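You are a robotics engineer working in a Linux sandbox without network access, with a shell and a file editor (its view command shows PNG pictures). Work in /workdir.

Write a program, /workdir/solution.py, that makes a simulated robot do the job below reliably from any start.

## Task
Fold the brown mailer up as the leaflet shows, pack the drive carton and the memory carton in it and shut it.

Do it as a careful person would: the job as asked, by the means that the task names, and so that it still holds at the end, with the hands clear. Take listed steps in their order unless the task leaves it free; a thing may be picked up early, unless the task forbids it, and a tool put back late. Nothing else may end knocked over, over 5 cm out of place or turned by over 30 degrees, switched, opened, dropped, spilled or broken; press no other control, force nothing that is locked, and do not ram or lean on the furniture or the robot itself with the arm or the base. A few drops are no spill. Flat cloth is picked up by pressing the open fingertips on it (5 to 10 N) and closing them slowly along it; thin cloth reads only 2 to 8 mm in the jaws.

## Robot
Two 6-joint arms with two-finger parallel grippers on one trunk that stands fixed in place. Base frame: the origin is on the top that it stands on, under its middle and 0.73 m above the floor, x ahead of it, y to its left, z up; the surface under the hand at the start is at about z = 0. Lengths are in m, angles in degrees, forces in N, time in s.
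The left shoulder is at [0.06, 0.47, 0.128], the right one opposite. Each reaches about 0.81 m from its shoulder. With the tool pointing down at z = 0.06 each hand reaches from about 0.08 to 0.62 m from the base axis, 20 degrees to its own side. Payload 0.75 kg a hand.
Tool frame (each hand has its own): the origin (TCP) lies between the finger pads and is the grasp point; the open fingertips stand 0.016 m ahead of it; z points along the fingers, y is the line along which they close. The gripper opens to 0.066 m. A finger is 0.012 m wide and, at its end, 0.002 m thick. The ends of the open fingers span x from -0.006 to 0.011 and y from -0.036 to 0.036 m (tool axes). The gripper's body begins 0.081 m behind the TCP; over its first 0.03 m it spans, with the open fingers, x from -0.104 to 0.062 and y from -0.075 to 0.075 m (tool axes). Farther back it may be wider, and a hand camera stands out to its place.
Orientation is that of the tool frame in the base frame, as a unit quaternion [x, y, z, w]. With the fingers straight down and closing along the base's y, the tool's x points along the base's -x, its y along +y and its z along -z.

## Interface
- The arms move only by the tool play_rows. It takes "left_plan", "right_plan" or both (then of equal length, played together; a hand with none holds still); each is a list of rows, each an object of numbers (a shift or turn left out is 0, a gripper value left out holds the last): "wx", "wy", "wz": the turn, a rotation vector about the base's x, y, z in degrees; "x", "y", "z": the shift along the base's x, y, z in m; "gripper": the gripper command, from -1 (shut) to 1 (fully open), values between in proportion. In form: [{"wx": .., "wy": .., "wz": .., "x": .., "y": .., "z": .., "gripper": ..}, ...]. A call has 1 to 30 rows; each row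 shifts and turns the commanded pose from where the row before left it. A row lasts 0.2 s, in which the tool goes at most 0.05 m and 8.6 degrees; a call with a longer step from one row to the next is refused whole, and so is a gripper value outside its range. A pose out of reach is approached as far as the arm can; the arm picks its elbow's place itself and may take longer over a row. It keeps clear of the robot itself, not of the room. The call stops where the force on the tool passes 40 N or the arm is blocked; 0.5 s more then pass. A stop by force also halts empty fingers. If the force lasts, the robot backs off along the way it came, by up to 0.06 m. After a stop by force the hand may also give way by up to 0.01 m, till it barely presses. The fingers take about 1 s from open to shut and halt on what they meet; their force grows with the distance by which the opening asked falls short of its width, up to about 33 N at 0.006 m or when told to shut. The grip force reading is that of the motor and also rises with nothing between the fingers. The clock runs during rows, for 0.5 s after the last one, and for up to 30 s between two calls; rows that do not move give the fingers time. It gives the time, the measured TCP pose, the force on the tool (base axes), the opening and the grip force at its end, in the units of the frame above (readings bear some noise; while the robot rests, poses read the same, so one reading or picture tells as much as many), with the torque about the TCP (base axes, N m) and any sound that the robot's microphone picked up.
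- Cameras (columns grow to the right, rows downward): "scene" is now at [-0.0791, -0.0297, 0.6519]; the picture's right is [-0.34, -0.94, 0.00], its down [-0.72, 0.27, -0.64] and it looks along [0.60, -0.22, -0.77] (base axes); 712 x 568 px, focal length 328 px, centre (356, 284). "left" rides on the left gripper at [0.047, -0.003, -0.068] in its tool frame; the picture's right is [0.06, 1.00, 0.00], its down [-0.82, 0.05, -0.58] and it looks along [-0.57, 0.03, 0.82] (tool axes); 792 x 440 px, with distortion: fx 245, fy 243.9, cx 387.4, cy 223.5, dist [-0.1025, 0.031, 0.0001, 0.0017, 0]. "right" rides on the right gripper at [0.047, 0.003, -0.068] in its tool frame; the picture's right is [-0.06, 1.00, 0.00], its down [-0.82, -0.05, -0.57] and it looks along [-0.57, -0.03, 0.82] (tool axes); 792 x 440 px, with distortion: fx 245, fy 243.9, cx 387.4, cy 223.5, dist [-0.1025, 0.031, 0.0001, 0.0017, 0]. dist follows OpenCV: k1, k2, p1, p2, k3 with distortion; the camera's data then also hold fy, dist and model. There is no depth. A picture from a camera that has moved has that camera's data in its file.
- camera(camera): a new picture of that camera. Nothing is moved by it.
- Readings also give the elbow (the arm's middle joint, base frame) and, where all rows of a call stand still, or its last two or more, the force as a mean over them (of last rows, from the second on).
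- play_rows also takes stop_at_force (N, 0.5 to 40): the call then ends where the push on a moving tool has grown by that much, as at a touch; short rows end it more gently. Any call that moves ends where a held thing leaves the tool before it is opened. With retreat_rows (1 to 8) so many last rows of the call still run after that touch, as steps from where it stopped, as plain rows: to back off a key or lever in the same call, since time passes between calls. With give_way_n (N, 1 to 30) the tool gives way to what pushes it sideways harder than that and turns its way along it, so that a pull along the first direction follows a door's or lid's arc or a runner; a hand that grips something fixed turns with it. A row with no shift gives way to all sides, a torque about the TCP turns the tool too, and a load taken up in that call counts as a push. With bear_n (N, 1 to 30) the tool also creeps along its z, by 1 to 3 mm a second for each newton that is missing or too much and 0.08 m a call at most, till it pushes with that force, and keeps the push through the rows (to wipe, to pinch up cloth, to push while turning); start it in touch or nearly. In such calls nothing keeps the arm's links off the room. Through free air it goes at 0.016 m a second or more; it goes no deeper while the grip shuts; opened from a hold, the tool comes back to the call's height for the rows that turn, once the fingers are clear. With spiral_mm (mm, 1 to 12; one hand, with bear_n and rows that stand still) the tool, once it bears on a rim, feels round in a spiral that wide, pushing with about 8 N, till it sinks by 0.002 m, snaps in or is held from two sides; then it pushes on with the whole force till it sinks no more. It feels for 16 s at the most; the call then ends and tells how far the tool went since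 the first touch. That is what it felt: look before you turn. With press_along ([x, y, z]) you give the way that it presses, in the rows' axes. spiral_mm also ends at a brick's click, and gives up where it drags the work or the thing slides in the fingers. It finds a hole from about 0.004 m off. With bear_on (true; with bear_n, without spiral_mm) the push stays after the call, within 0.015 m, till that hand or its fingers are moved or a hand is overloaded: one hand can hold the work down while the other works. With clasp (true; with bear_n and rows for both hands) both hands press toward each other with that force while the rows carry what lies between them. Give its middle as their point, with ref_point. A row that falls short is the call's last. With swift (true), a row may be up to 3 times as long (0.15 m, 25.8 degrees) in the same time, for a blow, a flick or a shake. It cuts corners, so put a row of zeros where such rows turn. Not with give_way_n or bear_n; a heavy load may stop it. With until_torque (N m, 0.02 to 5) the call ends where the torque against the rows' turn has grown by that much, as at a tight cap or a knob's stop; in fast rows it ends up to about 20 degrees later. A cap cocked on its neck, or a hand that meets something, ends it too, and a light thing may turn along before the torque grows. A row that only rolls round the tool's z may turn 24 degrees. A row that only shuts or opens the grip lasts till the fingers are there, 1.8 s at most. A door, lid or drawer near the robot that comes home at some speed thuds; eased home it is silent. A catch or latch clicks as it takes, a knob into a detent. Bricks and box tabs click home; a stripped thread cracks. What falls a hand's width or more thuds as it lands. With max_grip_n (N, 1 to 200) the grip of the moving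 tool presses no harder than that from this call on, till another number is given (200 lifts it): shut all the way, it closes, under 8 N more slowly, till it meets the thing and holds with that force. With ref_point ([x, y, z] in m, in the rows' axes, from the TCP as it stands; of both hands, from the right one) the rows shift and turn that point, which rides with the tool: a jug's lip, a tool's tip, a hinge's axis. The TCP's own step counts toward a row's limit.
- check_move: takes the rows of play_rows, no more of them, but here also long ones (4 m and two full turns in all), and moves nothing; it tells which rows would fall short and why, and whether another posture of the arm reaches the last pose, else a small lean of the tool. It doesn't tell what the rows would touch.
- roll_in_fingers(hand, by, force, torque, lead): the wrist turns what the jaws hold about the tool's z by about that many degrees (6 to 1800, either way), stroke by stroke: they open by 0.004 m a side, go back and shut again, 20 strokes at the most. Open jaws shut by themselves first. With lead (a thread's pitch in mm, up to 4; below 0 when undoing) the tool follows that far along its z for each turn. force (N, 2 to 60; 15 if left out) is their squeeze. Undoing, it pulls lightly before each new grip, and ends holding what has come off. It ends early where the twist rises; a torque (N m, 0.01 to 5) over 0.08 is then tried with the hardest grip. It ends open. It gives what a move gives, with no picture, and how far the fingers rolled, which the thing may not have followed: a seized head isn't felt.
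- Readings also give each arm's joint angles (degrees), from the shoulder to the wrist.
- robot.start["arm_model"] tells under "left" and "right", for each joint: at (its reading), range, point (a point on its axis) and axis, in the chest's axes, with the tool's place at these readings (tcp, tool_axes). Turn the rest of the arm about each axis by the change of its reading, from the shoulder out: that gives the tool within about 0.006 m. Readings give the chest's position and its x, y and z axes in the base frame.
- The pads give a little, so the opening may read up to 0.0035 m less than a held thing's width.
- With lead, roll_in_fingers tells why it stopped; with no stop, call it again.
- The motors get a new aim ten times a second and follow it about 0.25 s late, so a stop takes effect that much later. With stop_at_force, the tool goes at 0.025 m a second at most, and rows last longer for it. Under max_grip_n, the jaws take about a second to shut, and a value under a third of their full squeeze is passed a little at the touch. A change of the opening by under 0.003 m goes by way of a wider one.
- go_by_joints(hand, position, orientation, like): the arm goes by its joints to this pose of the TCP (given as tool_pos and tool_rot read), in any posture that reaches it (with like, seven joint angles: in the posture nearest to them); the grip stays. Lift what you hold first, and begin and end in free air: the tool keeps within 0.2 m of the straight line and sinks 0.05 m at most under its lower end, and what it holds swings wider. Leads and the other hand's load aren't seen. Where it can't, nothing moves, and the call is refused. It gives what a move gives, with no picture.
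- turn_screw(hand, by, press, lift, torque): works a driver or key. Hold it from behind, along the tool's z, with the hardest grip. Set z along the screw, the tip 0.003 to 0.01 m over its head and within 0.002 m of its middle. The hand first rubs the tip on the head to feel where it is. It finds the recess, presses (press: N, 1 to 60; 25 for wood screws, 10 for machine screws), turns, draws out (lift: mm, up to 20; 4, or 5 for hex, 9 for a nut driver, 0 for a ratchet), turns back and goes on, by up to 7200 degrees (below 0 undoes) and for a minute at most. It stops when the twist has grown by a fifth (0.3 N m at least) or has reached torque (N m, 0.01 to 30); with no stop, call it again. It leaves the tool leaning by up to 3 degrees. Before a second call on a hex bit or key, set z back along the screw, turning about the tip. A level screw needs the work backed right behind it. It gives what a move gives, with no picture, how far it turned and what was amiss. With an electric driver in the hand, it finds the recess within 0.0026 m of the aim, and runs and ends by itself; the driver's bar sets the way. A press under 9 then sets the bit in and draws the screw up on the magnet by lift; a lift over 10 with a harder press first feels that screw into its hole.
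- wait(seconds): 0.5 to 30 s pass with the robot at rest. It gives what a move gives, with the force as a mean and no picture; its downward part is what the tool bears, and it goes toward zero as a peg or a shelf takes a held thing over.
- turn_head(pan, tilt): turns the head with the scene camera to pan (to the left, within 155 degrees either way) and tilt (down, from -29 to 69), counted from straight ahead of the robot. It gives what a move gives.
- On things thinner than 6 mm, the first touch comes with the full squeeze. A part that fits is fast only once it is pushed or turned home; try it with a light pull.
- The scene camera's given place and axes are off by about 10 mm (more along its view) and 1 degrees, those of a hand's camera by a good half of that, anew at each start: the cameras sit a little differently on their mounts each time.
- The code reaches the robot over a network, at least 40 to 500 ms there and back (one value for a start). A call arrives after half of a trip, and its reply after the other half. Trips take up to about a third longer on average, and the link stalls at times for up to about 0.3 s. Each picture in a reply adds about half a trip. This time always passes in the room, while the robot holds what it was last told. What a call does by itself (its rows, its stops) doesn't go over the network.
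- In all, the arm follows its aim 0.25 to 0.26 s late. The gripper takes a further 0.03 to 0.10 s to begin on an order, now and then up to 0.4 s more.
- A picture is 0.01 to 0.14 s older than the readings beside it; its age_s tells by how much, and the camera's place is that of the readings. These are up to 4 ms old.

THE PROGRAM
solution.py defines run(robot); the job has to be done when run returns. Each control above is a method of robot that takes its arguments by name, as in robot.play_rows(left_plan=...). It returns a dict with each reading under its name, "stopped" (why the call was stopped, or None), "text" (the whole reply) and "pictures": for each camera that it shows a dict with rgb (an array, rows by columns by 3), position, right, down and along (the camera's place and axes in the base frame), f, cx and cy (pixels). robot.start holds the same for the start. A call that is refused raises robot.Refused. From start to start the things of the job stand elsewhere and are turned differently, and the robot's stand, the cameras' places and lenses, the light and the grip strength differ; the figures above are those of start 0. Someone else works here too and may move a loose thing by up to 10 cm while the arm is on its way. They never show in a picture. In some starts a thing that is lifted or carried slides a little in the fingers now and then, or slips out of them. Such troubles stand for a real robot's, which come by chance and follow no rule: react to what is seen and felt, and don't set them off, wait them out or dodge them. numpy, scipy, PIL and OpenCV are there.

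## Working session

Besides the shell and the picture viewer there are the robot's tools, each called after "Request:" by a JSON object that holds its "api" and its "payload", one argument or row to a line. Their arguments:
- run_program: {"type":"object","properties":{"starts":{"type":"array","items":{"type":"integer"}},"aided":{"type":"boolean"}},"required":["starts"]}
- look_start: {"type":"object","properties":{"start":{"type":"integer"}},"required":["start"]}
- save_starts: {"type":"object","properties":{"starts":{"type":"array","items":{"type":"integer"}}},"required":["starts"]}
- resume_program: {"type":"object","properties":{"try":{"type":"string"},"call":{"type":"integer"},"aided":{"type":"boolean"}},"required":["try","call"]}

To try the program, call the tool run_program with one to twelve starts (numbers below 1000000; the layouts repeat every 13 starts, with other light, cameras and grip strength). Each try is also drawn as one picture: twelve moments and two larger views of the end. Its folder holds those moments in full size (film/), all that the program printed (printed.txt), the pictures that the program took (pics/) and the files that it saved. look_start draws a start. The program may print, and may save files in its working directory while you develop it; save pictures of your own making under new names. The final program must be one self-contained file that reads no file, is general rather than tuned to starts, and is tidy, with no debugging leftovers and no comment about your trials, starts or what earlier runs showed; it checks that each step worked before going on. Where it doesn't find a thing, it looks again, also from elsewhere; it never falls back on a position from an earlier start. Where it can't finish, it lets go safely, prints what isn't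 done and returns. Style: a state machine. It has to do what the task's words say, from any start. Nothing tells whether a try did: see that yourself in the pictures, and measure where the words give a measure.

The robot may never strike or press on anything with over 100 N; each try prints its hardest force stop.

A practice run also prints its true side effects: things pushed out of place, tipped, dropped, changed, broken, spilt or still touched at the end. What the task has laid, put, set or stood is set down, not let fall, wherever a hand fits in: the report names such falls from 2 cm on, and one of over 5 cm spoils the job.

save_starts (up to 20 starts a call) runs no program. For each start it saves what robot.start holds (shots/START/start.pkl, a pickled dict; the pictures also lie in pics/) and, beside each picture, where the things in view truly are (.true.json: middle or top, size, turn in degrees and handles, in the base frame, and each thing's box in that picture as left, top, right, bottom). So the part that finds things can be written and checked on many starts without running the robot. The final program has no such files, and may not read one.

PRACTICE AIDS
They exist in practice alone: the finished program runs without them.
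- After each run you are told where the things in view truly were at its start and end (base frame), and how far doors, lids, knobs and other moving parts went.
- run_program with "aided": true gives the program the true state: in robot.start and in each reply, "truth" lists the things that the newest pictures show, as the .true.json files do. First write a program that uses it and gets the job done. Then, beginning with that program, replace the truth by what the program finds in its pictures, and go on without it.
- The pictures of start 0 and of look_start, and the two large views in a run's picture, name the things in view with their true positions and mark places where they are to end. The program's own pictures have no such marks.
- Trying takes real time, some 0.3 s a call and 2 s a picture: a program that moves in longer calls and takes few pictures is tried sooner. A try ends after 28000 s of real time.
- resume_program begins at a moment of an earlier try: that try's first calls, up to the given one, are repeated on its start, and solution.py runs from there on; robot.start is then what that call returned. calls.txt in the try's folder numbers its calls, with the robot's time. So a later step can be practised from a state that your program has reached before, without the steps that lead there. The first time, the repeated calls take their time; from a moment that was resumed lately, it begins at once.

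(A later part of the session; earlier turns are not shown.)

```bash
cd /workdir; cat src/blank.py src/see.py
```

```text
# ---------------------------------------------------------------- the mailer
# Box frame: origin under the middle of the floor, x toward the front wall, y to the left.
# Its measures are in mm and degrees. A side is +1 (left) or -1 (right).

def panels():
    """Each panel of the flat blank: the panel it hangs on, its crease's axis and place, and its
    outline, which runs from one end of that crease round to the other."""
    def mirrored(half):
        return half + [(x, -y) for x, y in reversed(half)]

    table = {
        "floor": (None, X, (0, 0), mirrored([(-59, 98), (59, 98)])),
        "front": ("floor", -Y, (59, 0), mirrored([(59, 95), (122, 95)])),
        "back": ("floor", Y, (-59, 0), mirrored([(-59, 95), (-122, 95)])),
        "lid": ("back", Y, (-122, 0), mirrored([(-122, 86.8), (-236.3, 86.8)])),
        "flap": ("lid", Y, (-236.3, 0), mirrored([(-236.3, 82), (-276, 82), (-289, 77), (-294, 64)])),
    }
    ear = [(61, 95), (61, 149), (105, 149), (120, 124), (120, 95)]
    wing = [(-123, 86.8), (-132, 111), (-147, 127), (-168, 141), (-212, 141), (-230, 86.8)]
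    for side in (1, -1):
        for name, parent, crease, outline in (
                ("front ear", "front", 95, ear),
                ("back ear", "back", 95, [(-x, y) for x, y in ear]),
                ("wing", "lid", 86.8, wing),
                ("outer", "floor", 98, [(-59, 98), (-59, 161), (59, 161), (59, 98)]),
                ("top", ("outer", side), 161, [(-57, 161), (-57, 168), (57, 168), (57, 161)]),
                ("inner", ("top", side), 168, [(-56, 168), (-54, 231), (54, 231), (56, 168)])):
            table[name, side] = (parent, side * X, (0, side * crease), [(x, side * y) for x, y in outline])
    return table


PANELS = panels()
CREASES = [name for name in PANELS if name != "floor"]
HALF = 1.5      # half the card's thickness


def folded(name, angles):
    """Carries a panel from the flat blank to where the creases' angles put it."""
    parent, axis, crease, _ = PANELS[name]
    own = turn(axis, angles.get(name, 0), np.array([*crease, HALF]) / 1000)
    return own if parent is None else folded(parent, angles) @ own


def box_of(shape):
    """The box frame of a shape: a dict with the creases' angles, the place (x, y, yaw) that the floor
    would have if it lay on the table, and how it is tipped (tilt, roll, lift) about its back crease."""
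    crease = np.array([-59, 0, HALF]) / 1000
    return (on_table(shape["x"] / 1000, shape["y"] / 1000, shape["yaw"]) @ pose((0, 0, shape.get("lift", 0) / 1000))
            @ turn(X, shape.get("roll", 0), crease) @ turn(-Y, shape.get("tilt", 0), crease))


def frames_of(shape):
    """Where each panel of a shape is, in the base frame."""
    frames = {"floor": box_of(shape)}
    for name in CREASES:
        parent, axis, crease, _ = PANELS[name]
        frames[name] = frames[parent] @ turn(axis, shape.get(name, 0), np.array([*crease, HALF]) / 1000)
    return np.array(list(frames.values()))


def pieces():
    """The blank's cut edges and creases in short pieces: panel, middle, direction, way out of the panel."""
    rows = []
    for index, (name, (_, _, _, outline)) in enumerate(PANELS.items()):
        corners = np.array(outline, float)
        children = [PANELS[child][3] for child in CREASES if PANELS[child][0] == name]
        for number, (a, b) in enumerate(zip(corners, np.roll(corners, -1, axis=0))):
            length = np.linalg.norm(b - a)
            along = (b - a) / length
            out = np.array([along[1], -along[0]])
            out *= np.sign(out @ (a - corners.mean(0)))
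            own_crease = number == len(corners) - 1 and name != "floor"
            if length < 10 or any(abs((child[0] - a) @ out) + abs((child[-1] - a) @ out) < 1 for child in children):
                continue
            count = round(length / 11)
            rows += [(index, [*(a + (b - a) * (step + 0.5) / count), HALF], [*along, 0], [*out, 0], own_crease)
                     for step in range(count)]
    panel, middle, along, out, crease = map(np.array, zip(*rows))
    return panel, middle / 1000, along, out, crease


PIECE_PANEL, PIECE_MIDDLE, PIECE_ALONG, PIECE_OUT, PIECE_IS_CREASE = pieces()


def edges_seen(shape, eye):
    """The pieces that an eye sees of a shape, and where each shows on its panel."""
    frames = frames_of(shape)
    eyes = np.einsum("pji,pj->pi", frames[:, :3, :3], eye - frames[:, :3, 3])
    sight = eyes[PIECE_PANEL] - PIECE_MIDDLE
    on_face = PIECE_IS_CREASE | ((sight * PIECE_OUT).sum(1) < 0)
    spots = PIECE_MIDDLE + np.outer(on_face * np.sign(sight[:, 2]), Z) * HALF / 1000
    points = np.einsum("nij,nj->ni", frames[PIECE_PANEL, :3, :3], spots) + frames[PIECE_PANEL, :3, 3]
    seen = np.ones(len(points), bool)
    for index, (frame, local_eye, panel) in enumerate(zip(frames, eyes, PANELS.values())):
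        local = (points - frame[:3, 3]) @ frame[:3, :3]
        share = (HALF / 1000 - local[:, 2]) / (local_eye[2] - local[:, 2] + 1e-9)
        hit = (local + share[:, None] * (local_eye - local))[:, :2] * 1000
        corners = np.array(panel[3], float)
        sides = np.roll(corners, -1, axis=0) - corners
        inward = sides[:, 0] * (hit[:, None, 1] - corners[:, 1]) - sides[:, 1] * (hit[:, None, 0] - corners[:, 0])
        inside = (inward > 0).all(1) | (inward < 0).all(1)
        behind = (share * np.linalg.norm(local_eye - local, axis=1) > 0.003) & (share < 1)
        seen &= ~(inside & behind & (PIECE_PANEL != index))
    return np.flatnonzero(seen), spots[seen]


# ---------------------------------------------------------------- seeing

WAYS = 12      # so many directions of edges are told apart


@lru_cache(maxsize=None)
def edge_filters(size, width):
    """Spectra of filters, one for each direction: the real part answers to a line, the other to a step."""
    v, u = np.meshgrid(*(np.fft.fftfreq(count, width / count) for count in size), indexing="ij")
    filters = []
    for angle in np.arange(WAYS) * np.pi / WAYS:
        along, across = u * np.cos(angle) + v * np.sin(angle), v * np.cos(angle) - u * np.sin(angle)
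        bell = np.exp(-np.minimum(across ** 2 / 2 + along ** 2 / 12, 50))
        step, line = bell * np.sin(1.6 * across), bell * np.cos(1.6 * across)
        step -= 0.5 * bell * across * (step * across).sum() / (bell * across ** 2).sum()
        line -= bell * line.sum() / bell.sum()
        filters.append(fft2(np.complex64(line / np.abs(line).sum() + 1j * step / np.abs(step).sum())))
    return filters


def camera_of(picture):
    axes = np.c_[picture["right"], picture["down"], picture["along"]]
    return pose(picture["position"], Rotation.from_matrix(axes).as_matrix())


class View:
    """A picture, with maps of how well an edge of card in each direction would explain each pixel."""

    def __init__(self, picture):
        self.picture, self.rgb = picture, picture["rgb"]
        self.given = self.camera = camera_of(picture)
        logs = np.log(self.rgb.astype(np.float32) + 6)
        light, warmth = (logs[..., 0] + logs[..., 1]) / 2, logs[..., 0] - logs[..., 2]
        soft_light, soft_warmth = cv2.GaussianBlur(light, (0, 0), 1), cv2.GaussianBlur(warmth, (0, 0), 1)
        warm = soft_warmth > 0.55 * np.percentile(soft_warmth, 85)
        dark = soft_light < np.median(light[warm]) - np.where(warm, 1.1, 0.55)
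        hidden = cv2.dilate(cv2.morphologyEx(np.uint8(dark), cv2.MORPH_OPEN, np.ones((3, 3))), np.ones((9, 9))) > 0
        bare = cv2.dilate(np.uint8(warm), np.ones((3, 3))) == 0
        lit = warm & (soft_light > np.median(light[warm]) - 0.3)
        self.brown = ~lit & (soft_warmth > np.median(soft_warmth[lit]) + 0.08)      # the card's outer face
        width = 1.7 if "dist" in picture else 1.2
        size = tuple(next_fast_len(count) for count in light.shape)
        light, warmth = fft2(light, size), fft2(warmth, size)
        energy = np.array([np.sqrt(np.abs(ifft2(light * fine)) ** 2 + ifft2(warmth * coarse).imag ** 2)
                           for fine, coarse in zip(edge_filters(size, width), edge_filters(size, 1.7 * width))])
        energy = energy[:, :warm.shape[0], :warm.shape[1]]
        self.hidden = np.pad(hidden[5:-5, 5:-5], 5, constant_values=True)
        usual = np.median(energy[:, ::3, ::3][:, (warm & ~self.hidden)[::3, ::3]])
        self.energy = np.uint8(np.minimum(energy * (8 / usual * ~(self.hidden | bare)).astype(np.float32), 255))
        self.maps = {}

    def worth(self, blur):
        """Log odds of an edge within so many pixels, in 64ths and from -2 on."""
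        if blur not in self.maps:
            odds = np.uint8(128 + 64 * np.log(np.clip(np.arange(256) / (16 + 0.8 * blur), 0.6, 4)))
            layers = [cv2.LUT(cv2.dilate(layer, np.ones((blur // 2 * 2 + 1,) * 2)), odds) for layer in self.energy]
            self.maps[blur] = np.array([cv2.GaussianBlur(np.where(self.hidden, np.uint8(128), layer), (0, 0), 0.5 + 0.6 * blur)
                                        for layer in layers])
        return self.maps[blur]

    def project(self, points):
        """Pixels of points given in the camera's frame."""
        picture = self.picture
        depth = np.maximum(points[..., 2], 1e-3)
        x, y = points[..., 0] / depth, points[..., 1] / depth
        if "dist" in picture:
            k1, k2, p1, p2 = map(float, picture["dist"][:4])
            square = x * x + y * y
            radial = 1 + k1 * square + k2 * square ** 2
            x, y = (x * radial + 2 * p1 * x * y + p2 * (square + 2 * x * x),
                    y * radial + 2 * p2 * x * y + p1 * (square + 2 * y * y))
        return np.stack([picture["f"] * x + picture["cx"], picture.get("fy", picture["f"]) * y + picture["cy"]], -1)

    def on_level(self, pixels, height):
        """Where on a level plane the pixels lie; far away for those above the horizon."""
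        picture = self.picture
        lens = np.array([[picture["f"], 0, picture["cx"]], [0, picture.get("fy", picture["f"]), picture["cy"]], [0, 0, 1]])
        rays = cv2.undistortPoints(pixels[:, None], lens, np.array(picture.get("dist", np.zeros(5)), float))[:, 0]
        rays = np.c_[rays, np.ones(len(rays))] @ self.camera[:3, :3].T
        return self.camera[:2, 3] + rays[:, :2] * (height - self.camera[2, 3]) / np.minimum(rays[:, 2:], -1e-3)


class Sketch:
    """The edges that one view should show, and how they move with the unknowns."""

    def __init__(self, view, models, steps):
        """models: the shape and the camera's pose as they stand, then after a step in each unknown."""
        self.view = view
        shape, camera = models[0]
        seen, spots = edges_seen(shape, camera[:3, 3])

        def in_camera(frames, camera, spots):
            frames = (np.linalg.inv(camera) @ frames)[PIECE_PANEL[seen]]
            return np.einsum("nij,nj->ni", frames[:, :3, :3], spots) + frames[:, :3, 3]

        frames = frames_of(shape)
        points = in_camera(frames, camera, spots)
        pixels = view.project(points)
        along = view.project(in_camera(frames, camera, spots + 0.005 * PIECE_ALONG[seen])) - pixels
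        length = np.linalg.norm(along, axis=1)
        size = np.array(view.rgb.shape[1::-1])
        keep = (points[:, 2] > 0.03) & (length > 0.8) & (np.abs(pixels - size / 2) < size / 2 + 30).all(1)
        moved = [in_camera(frames if other is shape else frames_of(other), eye, spots) for other, eye in models[1:]]
        self.slopes = np.float32((np.reshape(moved, (len(moved), len(points), 3)) - points)[:, keep] / steps)
        self.points, self.panels = np.float32(points[keep]), PIECE_PANEL[seen][keep]
        along = along[keep] / length[keep, None]
        self.across = along[:, ::-1] * [-1, 1]
        self.ways = np.round(np.arctan2(along[:, 1], along[:, 0]) / np.pi * WAYS).astype(int) % WAYS
        beside, ahead = (np.abs(pixels[keep] @ way.T - (pixels[keep] * way).sum(1)) for way in (self.across, along))
        self.shares = 1 / np.float32((beside < 2.5) & (ahead < 1.1 * length[keep]) & (np.abs(along @ along.T) > 0.95)).sum(1)

    def pixels(self, changes):
        return self.view.project(self.points + np.tensordot(np.float32(changes), self.slopes, 1))

    def worth(self, changes, blur):
        """How well each piece fits the picture after each of the changes; pieces that coincide share their worth."""
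        maps = self.view.worth(blur)
        u, v = np.moveaxis(np.clip(self.pixels(changes) + 0.5, 0, np.float32(maps.shape[:0:-1]) - 1).astype(int), -1, 0)
        return (maps[self.ways, v, u] / np.float32(64) - 2) * self.shares

    def nearest_edges(self, reach):
        """For each piece the strongest edge within reach, in pixels across it, and a weight for it."""
        offsets = np.arange(-reach - 1, reach + 1.1)
        spots = self.view.project(self.points)[:, None] + offsets[:, None] * self.across[:, None]
        profile = np.zeros(spots.shape[:2])
        for way in set(self.ways):
            u, v = np.moveaxis(spots[self.ways == way], -1, 0)
            profile[self.ways == way] = map_coordinates(self.view.energy[way], [v, u], float, order=1) / 8
        low, peak, high = profile[:, :-2], profile[:, 1:-1], profile[:, 2:]
        is_peak = (peak >= low) & (peak >= high) & (np.minimum(low, high) > 0)
        best = np.arange(len(peak)), (is_peak * np.minimum(peak, 8) / (1 + (offsets[1:-1] / reach) ** 2)).argmax(1)
        low, peak, high = low[best], peak[best], high[best]
        shift = offsets[1:-1][best[1]] + 0.5 * (low - high) / np.minimum(low - 2 * peak + high, -1e-6)
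        return shift * is_peak[best], is_peak[best] * np.clip((peak - 1.5) / 3, 0, 1)


def sketches(views, model, values):
    """model(values) gives the shape and the camera's pose for each view; values count standard deviations."""
    step = 0.02
    models = [model(values)] + [model(values + step * unit) for unit in np.eye(len(values))]
    return [Sketch(view, [each[index] for each in models], step) for index, view in enumerate(views)]


def linearised(misfits, values):
    """The misfits at some values, and how they grow with each."""
    here = misfits(values)
    return here, np.transpose([misfits(values + 0.1 * unit) - here for unit in np.eye(len(values))]) / 0.1


def no_misfits(_):
    return np.zeros(0)


def search(views, model, values, blurs, width=1.0, misfits=no_misfits, count=1500):
    """Evolves a crowd of guesses toward the values that fit the pictures best."""
    random = np.random.default_rng(0)
    scatter = width * np.eye(len(values))
    for blur in blurs:
        drawn, origin = sketches(views, model, values), values
        here, growth = linearised(misfits, values)
        for _ in range(3):
            crowd = values + random.standard_normal((count, len(values))) @ scatter
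            worth = sum(sketch.worth(crowd - origin, blur).sum(1) for sketch in drawn) - (crowd ** 2).sum(1)
            worth -= ((here + (crowd - origin) @ growth.T) ** 2).sum(1)
            best = crowd[np.argsort(-worth)[:count // 40]]
            weights = np.log(len(best) + 1) - np.log(np.arange(len(best)) + 1)
            values = weights @ best / weights.sum()
            spread = np.cov((best - values).T).reshape(scatter.shape)
            scatter = np.linalg.cholesky(0.75 * spread + 0.25 * scatter.T @ scatter).T
    return values


def refine(views, model, values, reaches=(3, 2, 2), misfits=no_misfits):
    """Draws the model onto the nearest edges."""
    for reach in reaches:
        slopes, shifts, weights = [], [], []
        for sketch in sketches(views, model, values):
            shift, weight = sketch.nearest_edges(reach)
            moves = sketch.pixels(0.1 * np.eye(len(values))) - sketch.view.project(sketch.points)
            slopes.append((moves * sketch.across).sum(2).T / 0.1)
            shifts.append(shift)
            weights.append(weight)
        slopes, shifts, weights = map(np.concatenate, (slopes, shifts, weights))
        here, growth = linearised(misfits, values)
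        change = np.zeros(len(values))
        for _ in range(8):
            trust = 0.5 * weights / (1 + ((shifts - slopes @ change) / (0.4 * reach)) ** 2)
            normal = slopes.T @ (trust[:, None] * slopes) + growth.T @ growth + np.eye(len(values))
            change = np.linalg.solve(normal, slopes.T @ (trust * shifts) - growth.T @ here - values)
        values = values + change
    return values


def evidence(views, shape, blur=0):
    """The log odds that the views show a shape."""
    return sum(Sketch(view, [(shape, view.camera)], 1).worth(np.zeros(0), blur).sum() for view in views)


def agreement(views, shape):
    """About 1 where the views show the shape, and near 0 where they do not."""
    drawn = [Sketch(view, [(shape, view.camera)], 1) for view in views]
    count = sum(sketch.shares[sketch.worth(np.zeros(0), 0) != 0].sum() for sketch in drawn)
    return evidence(views, shape) / max(count, 35)


def brown_cover(view, shape, name):
    """How many more pixels within a panel's outline have the colour of the card's outer face than not."""
    corners = np.array([(x, y, HALF) for x, y in PANELS[name][3]]) / 1000
    pixels = view.project(apply(np.linalg.inv(view.camera) @ box_of(shape) @ folded(name, shape), corners))
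    within = cv2.fillPoly(np.zeros(view.brown.shape, np.uint8), [np.int32(pixels.round())], 1) > 0
    return view.brown[within].sum() - (~view.brown & ~view.hidden)[within].sum()


def fit_shape(views, shape, spread, doubts=no_misfits):
    """The shape near the given one that fits the views, and a score for it. Spread tells how far each
    measure may be off; doubts gives a shape's misfits with what else is known, in standard deviations."""
    def varied(values):
        return {**shape, **{name: shape.get(name, 0) + value * spread[name] for name, value in zip(spread, values)}}

    def model(values):
        other = varied(values)
        return [(other, view.camera) for view in views]

    def misfits(values):
        return doubts(varied(values))

    start = least_squares(lambda values: np.r_[values, misfits(values)], np.zeros(len(spread)), ftol=0.01).x
    fits = [refine(views, model, values, misfits=misfits)
            for values in (start, search(views, model, start, (7, 4, 3, 2), 1.3, misfits), search(views, model, start, (3, 2), 0.7, misfits))]
    scores = [evidence(views, varied(values)) - (np.r_[values, misfits(values)] ** 2).sum() for values in fits]
    return varied(fits[np.argmax(scores)]), max(scores)


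def hunt_shape(views, shape, reach, swing):
    """The likeliest places of a shape anywhere within reach (mm) and swing (degrees) of the given one."""
    steps = np.arange(-reach, reach + 1, 7.0)
    shifts = np.array([(x, y) for x in steps for y in steps])
    found = []
    for yaw in shape["yaw"] + np.arange(-swing, swing + 1, 3.0):
        turned = {**shape, "yaw": yaw}
        models = [turned, {**turned, "x": shape["x"] + 1}, {**turned, "y": shape["y"] + 1}]
        worth = sum(Sketch(view, [(each, view.camera) for each in models], 1).worth(shifts, 3).sum(1) for view in views)
        x, y = shifts[worth.argmax()]
        found.append((worth.max(), {**turned, "x": shape["x"] + x, "y": shape["y"] + y}))
    return [each for _, each in sorted(found, key=lambda pair: -pair[0])[:3]]


def carton_pixels(view, carton):
    """The pixels (u, v) of the largest patch in a carton's colour, with those of its white label."""
    hue, saturation, value = np.moveaxis(cv2.cvtColor(cv2.GaussianBlur(view.rgb, (0, 0), 0.7), cv2.COLOR_RGB2HSV), -1, 0)
    tinted = np.abs(hue.astype(int) - carton.hue) < 20
    colour = cv2.medianBlur(np.uint8(tinted & (saturation > 95) & (value > 25)), 3)
    white = (saturation < 100) & (value > 0.8 * np.percentile(value, 85))
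    _, patches = cv2.connectedComponents(cv2.morphologyEx(colour | white, cv2.MORPH_CLOSE, np.ones((5, 5))))
    v, u = np.nonzero(colour)
    near = np.linalg.norm(view.on_level(np.c_[u, v] + 0.0, 0) - [0.25, -0.1], axis=1) < 0.5 if len(u) else []
    counts = np.bincount(patches[v, u][near], minlength=1)
    v, u = np.nonzero((patches == counts.argmax()) & (counts.max() > 40))
    return np.c_[u, v] + 0.0


def find_carton(view, carton, level):
    """The frame of a carton's foot, x along it, from its outline; None if the view does not show it whole."""
    pixels, top, eye = carton_pixels(view, carton), level + carton.height / 1000, view.camera[:3, 3]
    if not len(pixels):
        return None
    points = view.on_level(pixels, top) * 1000
    ways = np.transpose(cos_sin(np.arange(0, 360, 7.5)))
    inner = (np.abs(pixels - np.divide(view.rgb.shape[1::-1], 2)) < np.divide(view.rgb.shape[1::-1], 2) - 3).all(1)
    ways = ways[inner[(points @ ways.T).argmax(0)]]         # where the picture's border does not cut the outline
    reach = (points @ ways.T).max(0)
    corners = np.array([(x, y, 0) for x in (-0.5, 0.5) for y in (-0.5, 0.5)]) * [carton.length, carton.width, 0]

    def misses(place):
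        upper = apply(turn(Z, place[2]), corners)[:, :2] + place[:2]
        lower = upper + (1000 * eye[:2] - upper) * (top - level) / (eye[2] - level)
        return (np.r_[upper, lower] @ ways.T).max(0) - reach

    if len(ways) < 24:
        return None
    middle, size, yaw = cv2.minAreaRect(np.float32(points))
    fit = least_squares(misses, (*middle, yaw + 90 * (size[1] > size[0])), loss="soft_l1")
    if np.abs(fit.fun).mean() > 2 + 2500 * eye[2] / view.picture["f"]:
        return None
    return pose((0, 0, level)) @ on_table(*fit.x[:2] / 1000, fit.x[2])


def nudge(values, shift, degrees):
    """A small move, from six values that count so many mm and degrees."""
    return pose(values[:3] * shift / 1000, spin(np.radians(values[3:6] * degrees)))


def fingertip_corners(views):
    """Pixels of the two corners of each open fingertip."""
    light = np.median([view.rgb.max(2) for view in views], 0).astype(np.float32)
    light = cv2.resize(light, None, fx=4, fy=4)[400:1040, 800:2340]
    dark = np.uint8(light < np.mean(np.percentile(light, [10, 70])))
    fingers = sorted(cv2.findContours(dark, cv2.RETR_EXTERNAL, cv2.CHAIN_APPROX_NONE)[0], key=cv2.contourArea)[-2:]
    if len(fingers) < 2:
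        raise Failed("the fingertips do not show in the hand's pictures")
    corners = []
    for finger, inward in zip(sorted(fingers, key=lambda finger: finger[:, 0, 0].mean()), (1, -1)):
        finger = finger[:, 0] + [800, 400]
        corners += [finger[np.argmax(finger @ [0.45 * inward, -1])], finger[np.argmax(finger @ [inward, 0.1])]]
    return (np.array(corners) + 0.5) / 4 - 0.5


class Eyes:
    """The three cameras, and what is known of their errors."""
    FINGERTIPS = np.array([(x, y, 0.016) for y in (-0.033, 0.033) for x in (0.008, -0.002)])

    def __init__(self, rig):
        self.rig = rig
        self.mounts = {hand: np.linalg.inv(arm.reading) @ camera_of(rig.robot.start["pictures"][hand])
                       for hand, arm in rig.arms.items()}
        self.errors = {name: np.eye(4) for name in ("scene", *HANDS)}

    def view(self, name):
        view = View(self.rig.call("camera", camera=name)["pictures"][name])
        view.name = name
        if name in HANDS:
            arm = self.rig.arms[name]
            view.joints = arm.solve(view.given @ np.linalg.inv(self.mounts[name]), arm.read_joints)
        view.camera = self.camera(view, {hand: arm.offset for hand, arm in self.rig.arms.items()}, self.errors)
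        return view

    def camera(self, view, offsets, errors):
        if view.name not in HANDS:
            return view.given @ errors[view.name]
        tool = self.rig.arms[view.name].chain(view.joints + offsets[view.name])[0]
        return tool @ self.mounts[view.name] @ errors[view.name]

    def calibrate(self, views, blank):
        """Finds the errors of joints and cameras from views of the flat blank, and gives its place."""
        def unpack(values):
            shape = {name: blank[name] + value * size for name, value, size in zip(("x", "y", "yaw"), values, (12, 12, 2))}
            offsets = {hand: np.radians(part * [1, 1, 1, 2, 2, 3.5]) for hand, part in zip(HANDS, values[3:15].reshape(2, 6))}
            errors = {name: nudge(part, size, size / 9) for name, part, size in zip(self.errors, values[15:].reshape(3, 6), (9, 5, 5))}
            return shape, offsets, errors

        def model(values):
            shape, offsets, errors = unpack(values)
            return [(shape, self.camera(view, offsets, errors)) for view in views]

        def fingertip_misses(values):
            errors = unpack(values)[2]
            return np.ravel([view.project(apply(np.linalg.inv(self.mounts[hand] @ errors[hand]), self.FINGERTIPS)) - pixels
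                             for hand, (view, pixels) in fingertips.items()])

        def misses(values):
            apart = [np.linalg.inv(found) @ np.linalg.inv(box_of(shape)) @ camera for found, (shape, camera) in zip(alone, model(values))]
            return np.r_[np.ravel([np.r_[each[:3, 3] / 0.002, spin_of(each[:3, :3]) / 0.007] for each in apart]),
                         fingertip_misses(values), values / 2]

        by_hand = {hand: [view for view in views if view.name == hand] for hand in HANDS}
        fingertips = {hand: (own[0], fingertip_corners(own)) for hand, own in by_hand.items()}
        alone = [np.linalg.inv(box_of(blank)) @ self.register(view, blank) for view in views]
        values = least_squares(misses, np.zeros(33), loss="cauchy", f_scale=2, ftol=1e-3).x
        values = refine(views, model, values, (5, 3, 2, 2), lambda values: 2.5 * fingertip_misses(values))
        shape, offsets, self.errors = unpack(values)
        for hand, arm in self.rig.arms.items():
            arm.offset = offsets[hand]
            arm.aim = arm.joints
        for view in views:
            view.camera = self.camera(view, offsets, self.errors)
        return shape

    @staticmethod
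    def register(view, shape):
        """Where the camera must be for one view to show the shape."""
        blurs, degrees = ((20, 12, 7, 4), 2.5) if view.name in HANDS else ((5, 3), 0.7)

        def model(values):
            return [(shape, view.camera @ nudge(values, 9, degrees))]

        values = refine([view], model, search([view], model, np.zeros(6), blurs))
        view.maps.clear()
        return model(values)[0][1]
```

```bash
cd /workdir; cat src/dev.py; cat dev/x.sh dev/lg.sh dev/show.sh; ls dev; cat dev/lk.py
```

```text
# ---------------------------------------------------------------- DEV ONLY
import pickle, os, sys, glob, time, inspect, copy
np.set_printoptions(precision=1, suppress=True, linewidth=200)
LOG = open('log.txt', 'w'); DRY = 'dry' in os.getcwd(); VERBOSE = set(); FINE = {}; CAMS = []; HOOKS = {}
def log(*a): LOG.write(" ".join(map(str, a)) + "\n"); LOG.flush()
NAMES = {'front wall': 'front', 'back wall': 'back', 'lid': 'lid', 'tuck flap': 'flap'}
for w, sd in (('left', -1), ('right', 1)):
    for a, b in (('inner wall', 'inner'), ('wall top', 'top'), ('outer wall', 'outer'), ('front ear', 'front ear'), ('back ear', 'back ear'), ('lid wing', 'wing')): NAMES[w + ' ' + a] = (b, sd)
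def short(k): return {'front': 'F', 'back': 'B', 'lid': 'Lid', 'flap': 'Flap'}.get(k, k) if isinstance(k, str) else 'rl'[k[1] > 0] + '.' + {'inner': 'in', 'outer': 'S', 'front ear': 'fe', 'back ear': 'be', 'wing': 'w'}.get(k[0], k[0])
def true_shape(truth):
    d = {t['name']: t for t in truth}; s = {NAMES[n[13:]]: t['now'] for n, t in d.items() if n[13:] in NAMES}
    if 'brown mailer' in d:
        m = d['brown mailer']; yaw = m['yaw'] - 90; ax = [t['axis'] for n, t in d.items() if n[13:] in ('front wall', 'back wall', 'lid', 'tuck flap')]; s['roll'] = 0
        if ax: a = np.array(ax[0]) * np.sign(ax[0][1]); yaw = np.degrees(np.arctan2(-a[0], a[1])); s['roll'] = np.degrees(np.arcsin(a[2]))
        s.update(x=0, y=0, lift=0, yaw=yaw, tilt=m['tilt']); o = (np.array(m['centre']) - apply(box_of(s), (0, 0, .0015))) * 1e3; s.update(x=o[0], y=o[1], lift=o[2])
    return s
def where():
    f = [x for x in inspect.stack(0) if x.frame.f_locals.get('self').__class__.__name__ == 'DevJob' and x.lineno < DEV_LINE and x.function not in ('look', 'approach', 'carry', 'stroke', 'lean', 'tip', 'park', 'step', 'run')]
    return '%s+%d' % (f[0].function, f[0].lineno - f[0].frame.f_code.co_firstlineno) if f else '?'
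DEV_LINE = inspect.currentframe().f_lineno
class DevRig(Rig):
    n = 0; grips = {}; truth = []; depth = 0; job = None; clock = 0
    def call(self, name, **a):
        w = where() if name == 'play_rows' and FINE and not DRY else ''
        for key, (size, cams) in FINE.items():
            if w and re.fullmatch(key, w):
                plans = {k: v for k, v in a.items() if k.endswith('_plan')}; n = len(next(iter(plans.values())))
                for i in range(0, n, size):
                    r = self.call1(name, **{**a, **{k: v[i:i + size] for k, v in plans.items()}}); inv = np.linalg.inv(self.job.box); I = lambda v: str(np.round(v).astype(int))
                    out = [h[0].upper() + I(apply(inv @ m.tool, TIP) * 1e3) + 'F' + I(m.force @ self.job.box[:3, :3]) + 'o%.0f' % (m.opening * 1e3) for h, m in self.arms.items() if h + '_plan' in plans or h == self.job.holder]
                    for c in cams: self.call1('camera', camera=HAND[self.job.side] if c == 'w' else 'scene')
                    T = true_shape(self.truth); log(self.n, '  fine', w, i + size, *out, brief(T), *['%s=%.0f' % (short(k), T[k]) for k in CREASES if k in T and abs(T[k] - self.job.told.get(k, 0)) > 1.2]); self.job.told.update({k: v for k, v in T.items() if abs(v - self.job.told.get(k, 0)) > 1.2})
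                    if r['stopped']: r['stopped'] = re.sub(r'row (\d+)', lambda m: 'row %d' % (int(m[1]) + i), r['stopped']); break
                return r
        return self.call1(name, **a)
    def call1(self, name, **a):
        r = Rig.call(self, name, **a); self.n += 1; self.clock = r.get('clock', self.clock); self.grips = {h: r.get(h + '_grasp_force', self.grips.get(h, 0)) for h in HANDS}
        if name == 'camera' and r.get('truth'): self.truth = r['truth'] if a['camera'] == 'scene' else self.truth + r['truth']
        if name == 'camera' and r.get('truth') and self.job.state not in ('survey',) and 'left wall' not in self.job.to_do:
            T = true_shape(r['truth'])
            for t in r['truth']:
                if 'carton' in t['name'] and 'x' in T:
                    p = np.r_[apply(np.linalg.inv(box_of(T)), t['centre']) * 1e3, (t['yaw'] - T['yaw'] + 90) % 180 - 90, t['tilt']]
                    if abs(p[1]) < 90 and np.abs(p - self.job.told.get(t['name'], 0)).max() > 1.4: self.job.told[t['name']] = p; log(self.n, '   carton', t['name'][:3], p.round().astype(int))
        s = [l for l in r['text'].split('\n') if 'heard' in l or 'reach' in l or 'backed' in l]
        if r['stopped'] or s: log(self.n, '!!', where(), re.sub(r'\(the readings[^)]*\)|; the commanded pose is now the measured one', '', r['stopped'] or '')[:230], [l[:70] for l in s], *([np.array(r[h + '_wrist_force']) for h in HANDS] if r['stopped'] else []))
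        return r
    def move(self, paths, *a, **k):
        self.depth += 1
        try: r = Rig.move(self, paths, *a, **k)
        finally: self.depth -= 1
        if not self.depth: self.report({*paths, *(k.get('grip') or {})})
        return r
    def place(self, paths, *a, **k):
        self.depth += 1
        try: Rig.place(self, paths, *a, **k)
        finally: self.depth -= 1; self.report(paths)
    def report(self, hands):
        inv = np.linalg.inv(self.job.box); out = []
        for h in sorted({*hands, *([self.job.holder] if self.job.holder and self.job.state in VERBOSE else [])}):
            a = self.arms[h]; p = apply(inv @ a.tool, TIP) * 1e3; g = apply(inv @ a.goal, TIP) * 1e3; I = lambda v: str(np.round(v).astype(int))
            out += [h[0].upper() + I(p), 'e' + I(p - g), *(['r' + I(np.degrees(spin_of(a.tool[:3, :3] @ a.goal[:3, :3].T)) @ self.job.box[:3, :3])] if h == self.job.holder else []), 'F' + I(a.force @ self.job.box[:3, :3]), 'o%.1f' % (a.opening * 1e3) + ('/%.0f' % self.grips.get(h, 0) if .001 < a.opening < .012 else '')] + ([I(np.degrees(a.joints))] if DRY else [])
        log(self.n, 'mv', where(), *out)
        if self.job.state in VERBOSE and not DRY:
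            self.call('camera', camera='scene')
            for h in CAMS: self.call('camera', camera=h)
            T = true_shape(self.truth); log(self.n, '   true', brief(T), *['%s=%.0f' % (short(k), T[k]) for k in CREASES if k in T and abs(T[k] - self.job.told.get(k, 0)) > 1.5]); self.job.told.update(T)
def brief(s): return '(%.0f %.0f y%.1f t%.0f l%.0f r%.0f)' % tuple(s.get(k, 0) for k in ('x', 'y', 'yaw', 'tilt', 'lift', 'roll'))
_Rig = Rig
class DevJob(Job):
    state = ''; gauge = np.eye(4)
    def __init__(self, robot):
        Job.__init__(self, robot); self.rig.__class__ = DevRig; self.rig.job = self; self.told = {}
    def step(self, state):
        self.state = state; log(self.rig.n, '==', state, 'clock %.0f' % self.rig.clock); self.save()
        if state in HOOKS and not DRY: HOOKS[state](self)
        nxt = Job.step(self, state)
        if state == 'survey' and not DRY:
            T = true_shape(self.rig.truth); log('cal', *[np.degrees(a.offset) for a in self.arms.values()], brief(self.shape), brief(T))
            if 'x' in T: self.gauge = self.box @ np.linalg.inv(box_of({**T, 'lift': 0, 'tilt': 0, 'roll': 0}))
        if nxt in getattr(self, 'until', ()): self.state = nxt; self.save(); log(self.rig.n, '== until', nxt); return 'done'
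        return nxt
    def look(self, spread, expect=None, hands=(), scan=None, **k):
        if DRY:
            self.shape.update(expect or {}); self.fit = 1; self.views = [0, 0]
            for n in scan or {}:
                if n == EAR and n not in (expect or {}): self.shape[n] = 23
            return 0
        guess = {**self.shape, **(expect or {})}
        seen = []; view = Eyes.view.__get__(self.eyes); self.eyes.view = lambda n: (seen.append(view(n)), seen[-1])[1]
        try: return Job.look(self, spread, expect, hands, scan, **k)
        finally:
            del self.eyes.view; T = true_shape(self.rig.truth); S = self.shape; out = []
            if 'x' in T: e = np.linalg.inv(self.gauge @ box_of(T)) @ self.box; out = ['err', (apply(e, (0, 0, .03)) * 1e3 - [0, 0, 30]).round().astype(int), np.degrees(spin_of(e[:3, :3])).round().astype(int)]
            log(self.rig.n, 'look', where(), 'fit %.2f' % self.fit, brief(S), *out, *['%s=%s/%.0f' % (short(k), '%.0f' % T[k] if k in T else '?', S.get(k, 0)) for k in CREASES if k in (scan or {}) or k in T and (abs(T[k] - self.told.get(k, 0)) > 2.5 or k in spread and abs(T[k] - S.get(k, 0)) > 4)])
            self.told.update(T); pickle.dump(dict(holder=self.holder and (self.held_panel, self.grasp, self.arms[self.holder].tool), cameras=[v.camera for v in seen], guess=guess, spread=spread, scan=scan, hands=hands, shape=S, true=T, gauge=self.gauge, errors=self.eyes.errors, mounts=self.eyes.mounts, offsets={h: a.offset for h, a in self.arms.items()}, joints={h: a.read_joints for h, a in self.arms.items()}, where=where()), open('look_%03d.pkl' % self.rig.n, 'wb'))
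    def save(self):
        d = lambda o, *no: {k: v for k, v in o.__dict__.items() if k not in no}
        pickle.dump((d(self, 'rig', 'arms', 'eyes', 'until', 'views'), d(self.rig, 'robot', 'arms', 'job'), {h: d(a) for h, a in self.arms.items()}, d(self.eyes, 'rig')), open('ck_%s.pkl' % self.rig.n, 'wb'))
    @classmethod
    def load(cls, robot, run, tag):
        def make(c, d): o = c.__new__(c); o.__dict__.update(d); return o
        j, r, arms, e = pickle.load(open(glob.glob('/workdir/runs/%s/ck_%s.pkl' % (run, tag))[0], 'rb'))
        self = make(cls, j); self.rig = make(DevRig, r); self.rig.robot = robot; self.rig.job = self; self.arms = self.rig.arms = {h: make(Arm, a) for h, a in arms.items()}; self.eyes = make(Eyes, e); self.eyes.rig = self.rig
        return self
def weak(job): job.rig.move({}, grip={'left': job.arms['left'].opening}, max_grip_n=19)
def go(robot, run=None, tag=None, until=(), verbose=(), fine={}, cams=(), hooks={}):
    HOOKS.update(hooks); FINE.update(fine); CAMS.extend(cams)
    if not DRY and robot.start.get('clock', 0) > 0:
        def off(f):
            j, r, arms, e = pickle.load(open(f, 'rb'))
            return abs(r.get('clock', 0) - robot.start['clock']) / 3 + sum(np.linalg.norm(arms[h]['reading'][:3, 3] - robot.start[h + '_tool_pos']) for h in HANDS) * 1e3
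        f = min(sorted(glob.glob('/workdir/runs/%s*/ck_*.pkl' % (run or '')), reverse=True), key=off); run, tag = f.split('/')[-2], f.split('_')[-1][:-4]; log('resumed', run, tag, 'off %.1f' % off(f))
    VERBOSE.update(verbose); job = DevJob.load(robot, run, tag) if run else DevJob(robot); job.until = until
    try: job.run(job.state or 'survey')
    finally: log(job.rig.n, '== end clock %.0f' % job.rig.clock)
    return job
_print = print
def print(*a): log('PRINT', *a); _print(*a)
#!/bin/bash
# x.sh "args of go()"
cd /workdir; cat src/core.py src/blank.py src/see.py src/job.py src/dev.py > solution.py; printf '\n\ndef run(robot):\n    go(robot, %s)\n' "$1" >> solution.py; python3 -m py_compile solution.py
#!/bin/bash
# lg.sh [regex] [run prefix]
r=${2:-$(ls /workdir/runs | tail -1 | cut -c1-3)}
for d in /workdir/runs/${r}*; do echo "#### $(basename $d)"; grep -E "${1:-.}" $d/log.txt | sed -E 's/  */ /g; s/\[ /[/g'; grep -A22 Traceback $d/printed.txt | tail -8; done
#!/bin/bash
# show.sh run state nth count
awk "/== $2/{c++} c>=$3{print; n++} n>$4{exit}" /workdir/runs/$1/log.txt | sed -E 's/  */ /g; s/\[ /[/g' | cut -c1-${W:-200}
an1.py
cal1.py
cal2.py
cal2_011_start10.pkl
cal2_011_start8.pkl
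cal3.py
cal_011_start10.pkl
cal_011_start8.pkl
ci.py
col.py
dry.py
ears.py
ex1.py
ex2.py
fc.py
fe.py
fit0.py
fit1.py
fj.py
fm.py
fr1.pkl
fr1.py
fr2.py
gen_cal.py
geo.py
hf.py
hid.py
job_087.py
job_088.py
job_092.py
job_093.py
job_095.py
job_v1.py
jq.py
kin.py
lg.sh
lib0.py
lk.py
m.py
mk.sh
mos.npy
opt.py
rect.py
rp.py
show.sh
sol_keep.py
stiff.py
tips.py
tt.py
vt.py
x.sh
"""replays a look offline: lk.py run_dir call"""
import sys; sys.path.insert(0,'/workdir/dev')
from vt import *
def get(run,n):
    d=pickle.load(open(sorted(glob.glob('/workdir/runs/%s*/look_%03d.pkl'%(run,n)))[0],'rb')); R=sorted(glob.glob('/workdir/runs/%s*'%run))[0]
    cams=[int(l.split()[0]) for l in open(R+'/calls.txt') if 'camera' in l]; fs=sorted(f for f in glob.glob(R+'/pics/*.png') if '/000_' not in f)
    if 'cameras' in d: fs=fs[len(fs)-len(cams):] if len(fs)>len(cams) else fs
    k=len(d.get('cameras',[])) or 1+len(d['hands']); ck=sorted(glob.glob(R+'/ck_*.pkl'),key=lambda f:int(f.split('_')[-1][:-4])); n0=int(ck[0].split('_')[-1][:-4]); cams=[c for c in cams if c>n0]
    i=cams.index(n); fs=fs[len(fs)-len(cams):]; views=[S.View(load(f)) for f in fs[i-k+1:i+1]]
    for j,v in enumerate(views):
        if 'cameras' in d: v.camera=d['cameras'][j]
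        elif j==0: v.camera=v.given@d['errors']['scene']
        else:
            h=d['hands'][j-1]; a=S.Arm.__new__(S.Arm); a.__dict__.update(pickle.load(open(ck[-1],'rb'))[2][h]); v.camera=a.chain(d['joints'][h]+a.offset)[0]@d['mounts'][h]@d['errors'][h]
    return d,views
if __name__=='__main__':
    d,views=get(sys.argv[1],int(sys.argv[2])); T={**d['shape'],**{k:v for k,v in d['true'].items() if k in S.CREASES}}
    print(d['where'],'fit',S.agreement(views,d['shape']),'true',S.agreement(views,T))
    for name,angles in (d['scan'] or {}).items():
        for v in views: print(name,[(a,int(S.evidence([v],{**d["shape"],name:a},2))) for a in angles])
    mont([draw(v,s,1.2) for s in (d['shape'],T) for v in views],len(views))
```

```bash
cd /workdir; ls runs | tail -12; W=220 dev/show.sh 098_start53 tuck_flap 1 30; echo; dev/lg.sh "carton dri" 098 | awk '/####/{if(l)print l; printf "%s ", $2; l=""; f=1; next} {if(f){printf "first %s %s %s %s ... last ", $4,$5,$6,$7; f=0}; l=$4" "$5" "$6" "$7} END{print l}'
```

```text
097_start47
097_start54
098_start46
098_start48
098_start49
098_start50
098_start51
098_start52
098_start53
098_start55
098_start56
098_start67
301 == tuck_flap clock 670
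306 mv tuck_flap+4 R[-67 55 3] e[0 -3 -9] F[-8 31 -2] o0.0
307 mv tuck_flap+7 L[38 80 106] e[4 7 -2] F[-10 3 1] o3.0/32
308 mv tuck_flap+9 L[46 80 72] e[3 7 1] F[-11 4 5] o3.0/32
309 mv tuck_flap+10 R[-46 -5 96] e[-10 -5 -2] F[-14 14 -2] o0.0
310 mv tuck_flap+11 R[-36 -4 78] e[-9 -4 2] F[-16 -7 6] o0.0
311 mv tuck_flap+12 L[68 92 65] e[10 19 -8] F[23 7 -8] o14.0 R[-24 -3 75] e[2 -3 3] F[-10 -7 6] o0.0
312 !! tuck_flap+13 stopped in row 5 (left hand): the held thing left the tool [] [2.2 2.9 -0.8] [-1.5 -7. -1.5]
313 mv tuck_flap+13 L[54 120 91] e[4 8 -2] F[-6 4 -3] o10.4/0
314 mv tuck_flap+14 R[-13 2 76] e[11 2 9] F[-4 0 4] o0.0
315 mv look_at_lid+2 L[94 132 125] e[-1 -3 -10] F[5 -1 -6] o65.8
316 carton dri [5 30 12 0 0]
316 carton mem [13 -35 12 0 0]
317 look look_at_lid+3 fit 0.54 (270 29 y-56.9 t0 l0 r0) err [-31 39 0] [0 0 -89] B=83/88 Lid=74/75 Flap=88/90
317 == press_lid clock 712
318 mv press_lid+3 L[40 59 122] e[0 -1 -3] F[33 11 0] o0.0
319 mv press_lid+4 L[45 53 81] e[3 -7 25] F[21 5 20] o0.0
320 mv press_lid+5 L[43 57 108] e[1 -3 8] F[-11 -4 -7] o0.0 R[7 -26 124] e[12 11 9] F[0 0 -10] o0.0
321 mv press_lid+6 L[27 144 110] e[-2 2 -6] F[2 0 -4] o0.0 R[269 -160 196] e[-2 -1 6] F[-1 0 -10] o0.0
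322 mv look_at_lid+2 L[36 127 106] e[4 0 -4] F[-4 -1 -7] o66.1
324 look look_at_lid+3 fit 0.33 (270 29 y-56.9 t0 l0 r0) err [-31 39 0] [0 0 -89] Lid=90/75 Flap=86/90
PRINT press_lid: the mailer is not seen
324 == recover clock 745
325 mv withdraw+7 L[30 164 124] e[0 -2 -20] F[-2 -3 -7] o66.1
326 mv withdraw+8 L[-207 149 197] e[-1 -4 7] F[13 6 4] o66.1
327 mv withdraw+7 R[271 -160 208] e[1 -1 7] F[1 1 -10] o0.0
328 mv withdraw+8 R[272 -159 187] e[1 -1 -3] F[-1 2 7] o0.0
329 mv look_at_lid+2 L[37 131 108] e[5 4 -2] F[4 2 6] o66.1
331 look look_at_lid+3 fit 0.22 (270 29 y-56.9 t0 l0 r0) err [-31 39 0] [0 0 -89] Lid=90/75 Flap=86/90
PRINT recover: the mailer is not seen
331 == recover clock 774

098_start46 first [5 29 86 0 ... last [-6 31 12 0
098_start48 first [3 30 82 0 ... last [-5 32 12 1
098_start49 first [7 28 82 0 ... last [-3 29 12 -1
098_start50 first [5 27 86 1 ... last [-1 29 12 0
098_start51 first [3 27 80 1 ... last [-4 31 12 1
098_start52 first [6 27 85 0 ... last [-5 31 12 1
098_start53 first [6 30 86 0 ... last [5 30 12 0
098_start55 098_start56 first [6 31 90 2 ... last [-5 29 12 2
098_start67 first [4 28 88 1 ... last [-5 28 12 1
```

```bash
cd /workdir; dev/lg.sh "tuck_flap\+" 098 | cut -c1-170 | grep -E "####|\+4 |\+11|\+12|\+9|\+10|look" | head -90
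```

```text
#### 098_start46
318 mv tuck_flap+4 R[-67 59 9] e[0 1 -3] F[-2 2 -5] o0.3
320 mv tuck_flap+9 L[43 76 72] e[0 3 1] F[-11 2 3] o3.7/29
321 mv tuck_flap+10 R[-29 -2 99] e[7 -2 1] F[-4 16 -1] o0.3
322 mv tuck_flap+11 R[-29 2 90] e[-2 2 14] F[-3 0 13] o0.3
323 mv tuck_flap+12 L[52 73 73] e[-6 0 0] F[7 2 1] o10.6/1 R[-27 2 85] e[-2 2 13] F[-3 3 15] o0.3
#### 098_start48
289 mv tuck_flap+4 R[-67 58 12] e[0 0 0] F[-8 27 -2] o0.0
291 mv tuck_flap+9 L[44 78 70] e[1 5 -1] F[-10 3 4] o3.5/26
292 mv tuck_flap+10 R[-30 -8 95] e[7 -8 -3] F[-4 16 -3] o0.0
293 mv tuck_flap+11 R[-28 0 85] e[-2 0 9] F[-1 -3 9] o0.0
294 mv tuck_flap+12 L[52 77 73] e[-5 4 1] F[8 3 3] o10.6/1 R[-27 1 82] e[-1 1 9] F[-3 0 13] o0.0
#### 098_start49
297 mv tuck_flap+4 R[-67 59 11] e[0 1 -1] F[2 -10 1] o0.1
299 mv tuck_flap+9 L[44 77 72] e[1 4 1] F[-8 0 2] o3.6/33
300 mv tuck_flap+10 R[-29 -2 98] e[7 -2 0] F[-4 17 -2] o0.1
301 mv tuck_flap+11 R[-32 2 94] e[-5 2 18] F[-5 -5 19] o0.1
302 mv tuck_flap+12 L[51 75 74] e[-6 2 1] F[6 4 4] o11.0/1 R[-28 3 85] e[-2 3 12] F[-4 4 15] o0.1
#### 098_start50
290 mv tuck_flap+4 R[-66 58 13] e[1 0 1] F[9 -32 0] o0.0
292 mv tuck_flap+9 L[44 78 72] e[1 5 1] F[-9 4 5] o4.0/25
293 mv tuck_flap+10 R[-29 -4 92] e[8 -4 -6] F[-4 19 -2] o0.0
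294 mv tuck_flap+11 R[-28 1 87] e[-1 1 11] F[-2 1 12] o0.0
295 mv tuck_flap+12 L[52 75 75] e[-6 2 2] F[8 3 4] o10.6/2 R[-27 2 83] e[-1 2 11] F[-1 2 12] o0.0
#### 098_start51
272 mv tuck_flap+4 R[-68 60 12] e[-1 2 0] F[-2 9 -2] o0.0
274 mv tuck_flap+9 L[44 77 73] e[1 4 2] F[-11 3 3] o3.8/33
275 mv tuck_flap+10 R[-27 -5 94] e[10 -5 -4] F[-5 16 -1] o0.0
276 mv tuck_flap+11 R[-29 1 86] e[-2 1 10] F[-3 -2 11] o0.0
277 mv tuck_flap+12 L[52 75 73] e[-6 2 0] F[11 2 0] o10.5/1 R[-28 1 81] e[-2 1 9] F[-3 2 11] o0.0
#### 098_start52
303 mv tuck_flap+4 R[-67 58 9] e[0 0 -3] F[2 -10 -5] o0.0
305 mv tuck_flap+9 L[44 76 73] e[1 3 2] F[-11 3 5] o3.7/31
306 mv tuck_flap+10 R[-28 -4 97] e[8 -4 -1] F[-4 17 -2] o0.0
307 mv tuck_flap+11 R[-30 1 89] e[-3 1 13] F[-3 -2 14] o0.0
308 mv tuck_flap+12 L[51 73 74] e[-6 0 1] F[7 3 3] o10.8/1 R[-28 1 82] e[-3 1 9] F[-3 2 13] o0.0
#### 098_start53
306 mv tuck_flap+4 R[-67 55 3] e[0 -3 -9] F[-8 31 -2] o0.0
308 mv tuck_flap+9 L[46 80 72] e[3 7 1] F[-11 4 5] o3.0/32
309 mv tuck_flap+10 R[-46 -5 96] e[-10 -5 -2] F[-14 14 -2] o0.0
310 mv tuck_flap+11 R[-36 -4 78] e[-9 -4 2] F[-16 -7 6] o0.0
311 mv tuck_flap+12 L[68 92 65] e[10 19 -8] F[23 7 -8] o14.0 R[-24 -3 75] e[2 -3 3] F[-10 -7 6] o0.0
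#### 098_start55
#### 098_start56
303 mv tuck_flap+4 R[-66 57 7] e[1 -1 -5] F[-8 24 0] o0.1
305 mv tuck_flap+9 L[43 78 71] e[0 5 0] F[-11 4 4] o3.8/29
306 mv tuck_flap+10 R[-28 0 97] e[8 0 -1] F[-5 17 -2] o0.1
307 mv tuck_flap+11 R[-28 0 86] e[-1 0 10] F[-1 0 10] o0.1
308 mv tuck_flap+12 L[51 75 73] e[-7 2 1] F[9 3 1] o10.8/1 R[-26 1 82] e[0 1 10] F[-3 3 13] o0.1
#### 098_start67
290 mv tuck_flap+4 R[-67 58 13] e[0 0 1] F[-4 8 0] o0.2
292 mv tuck_flap+9 L[46 80 71] e[2 7 0] F[-8 3 6] o4.3/23
293 mv tuck_flap+10 R[-29 -2 94] e[7 -2 -4] F[-5 17 -1] o0.2
294 mv tuck_flap+11 R[-27 0 83] e[0 0 7] F[-2 2 9] o0.2
295 mv tuck_flap+12 L[52 76 75] e[-5 3 2] F[6 3 6] o10.3/1 R[-26 1 81] e[0 1 9] F[-3 3 8] o0.2
```

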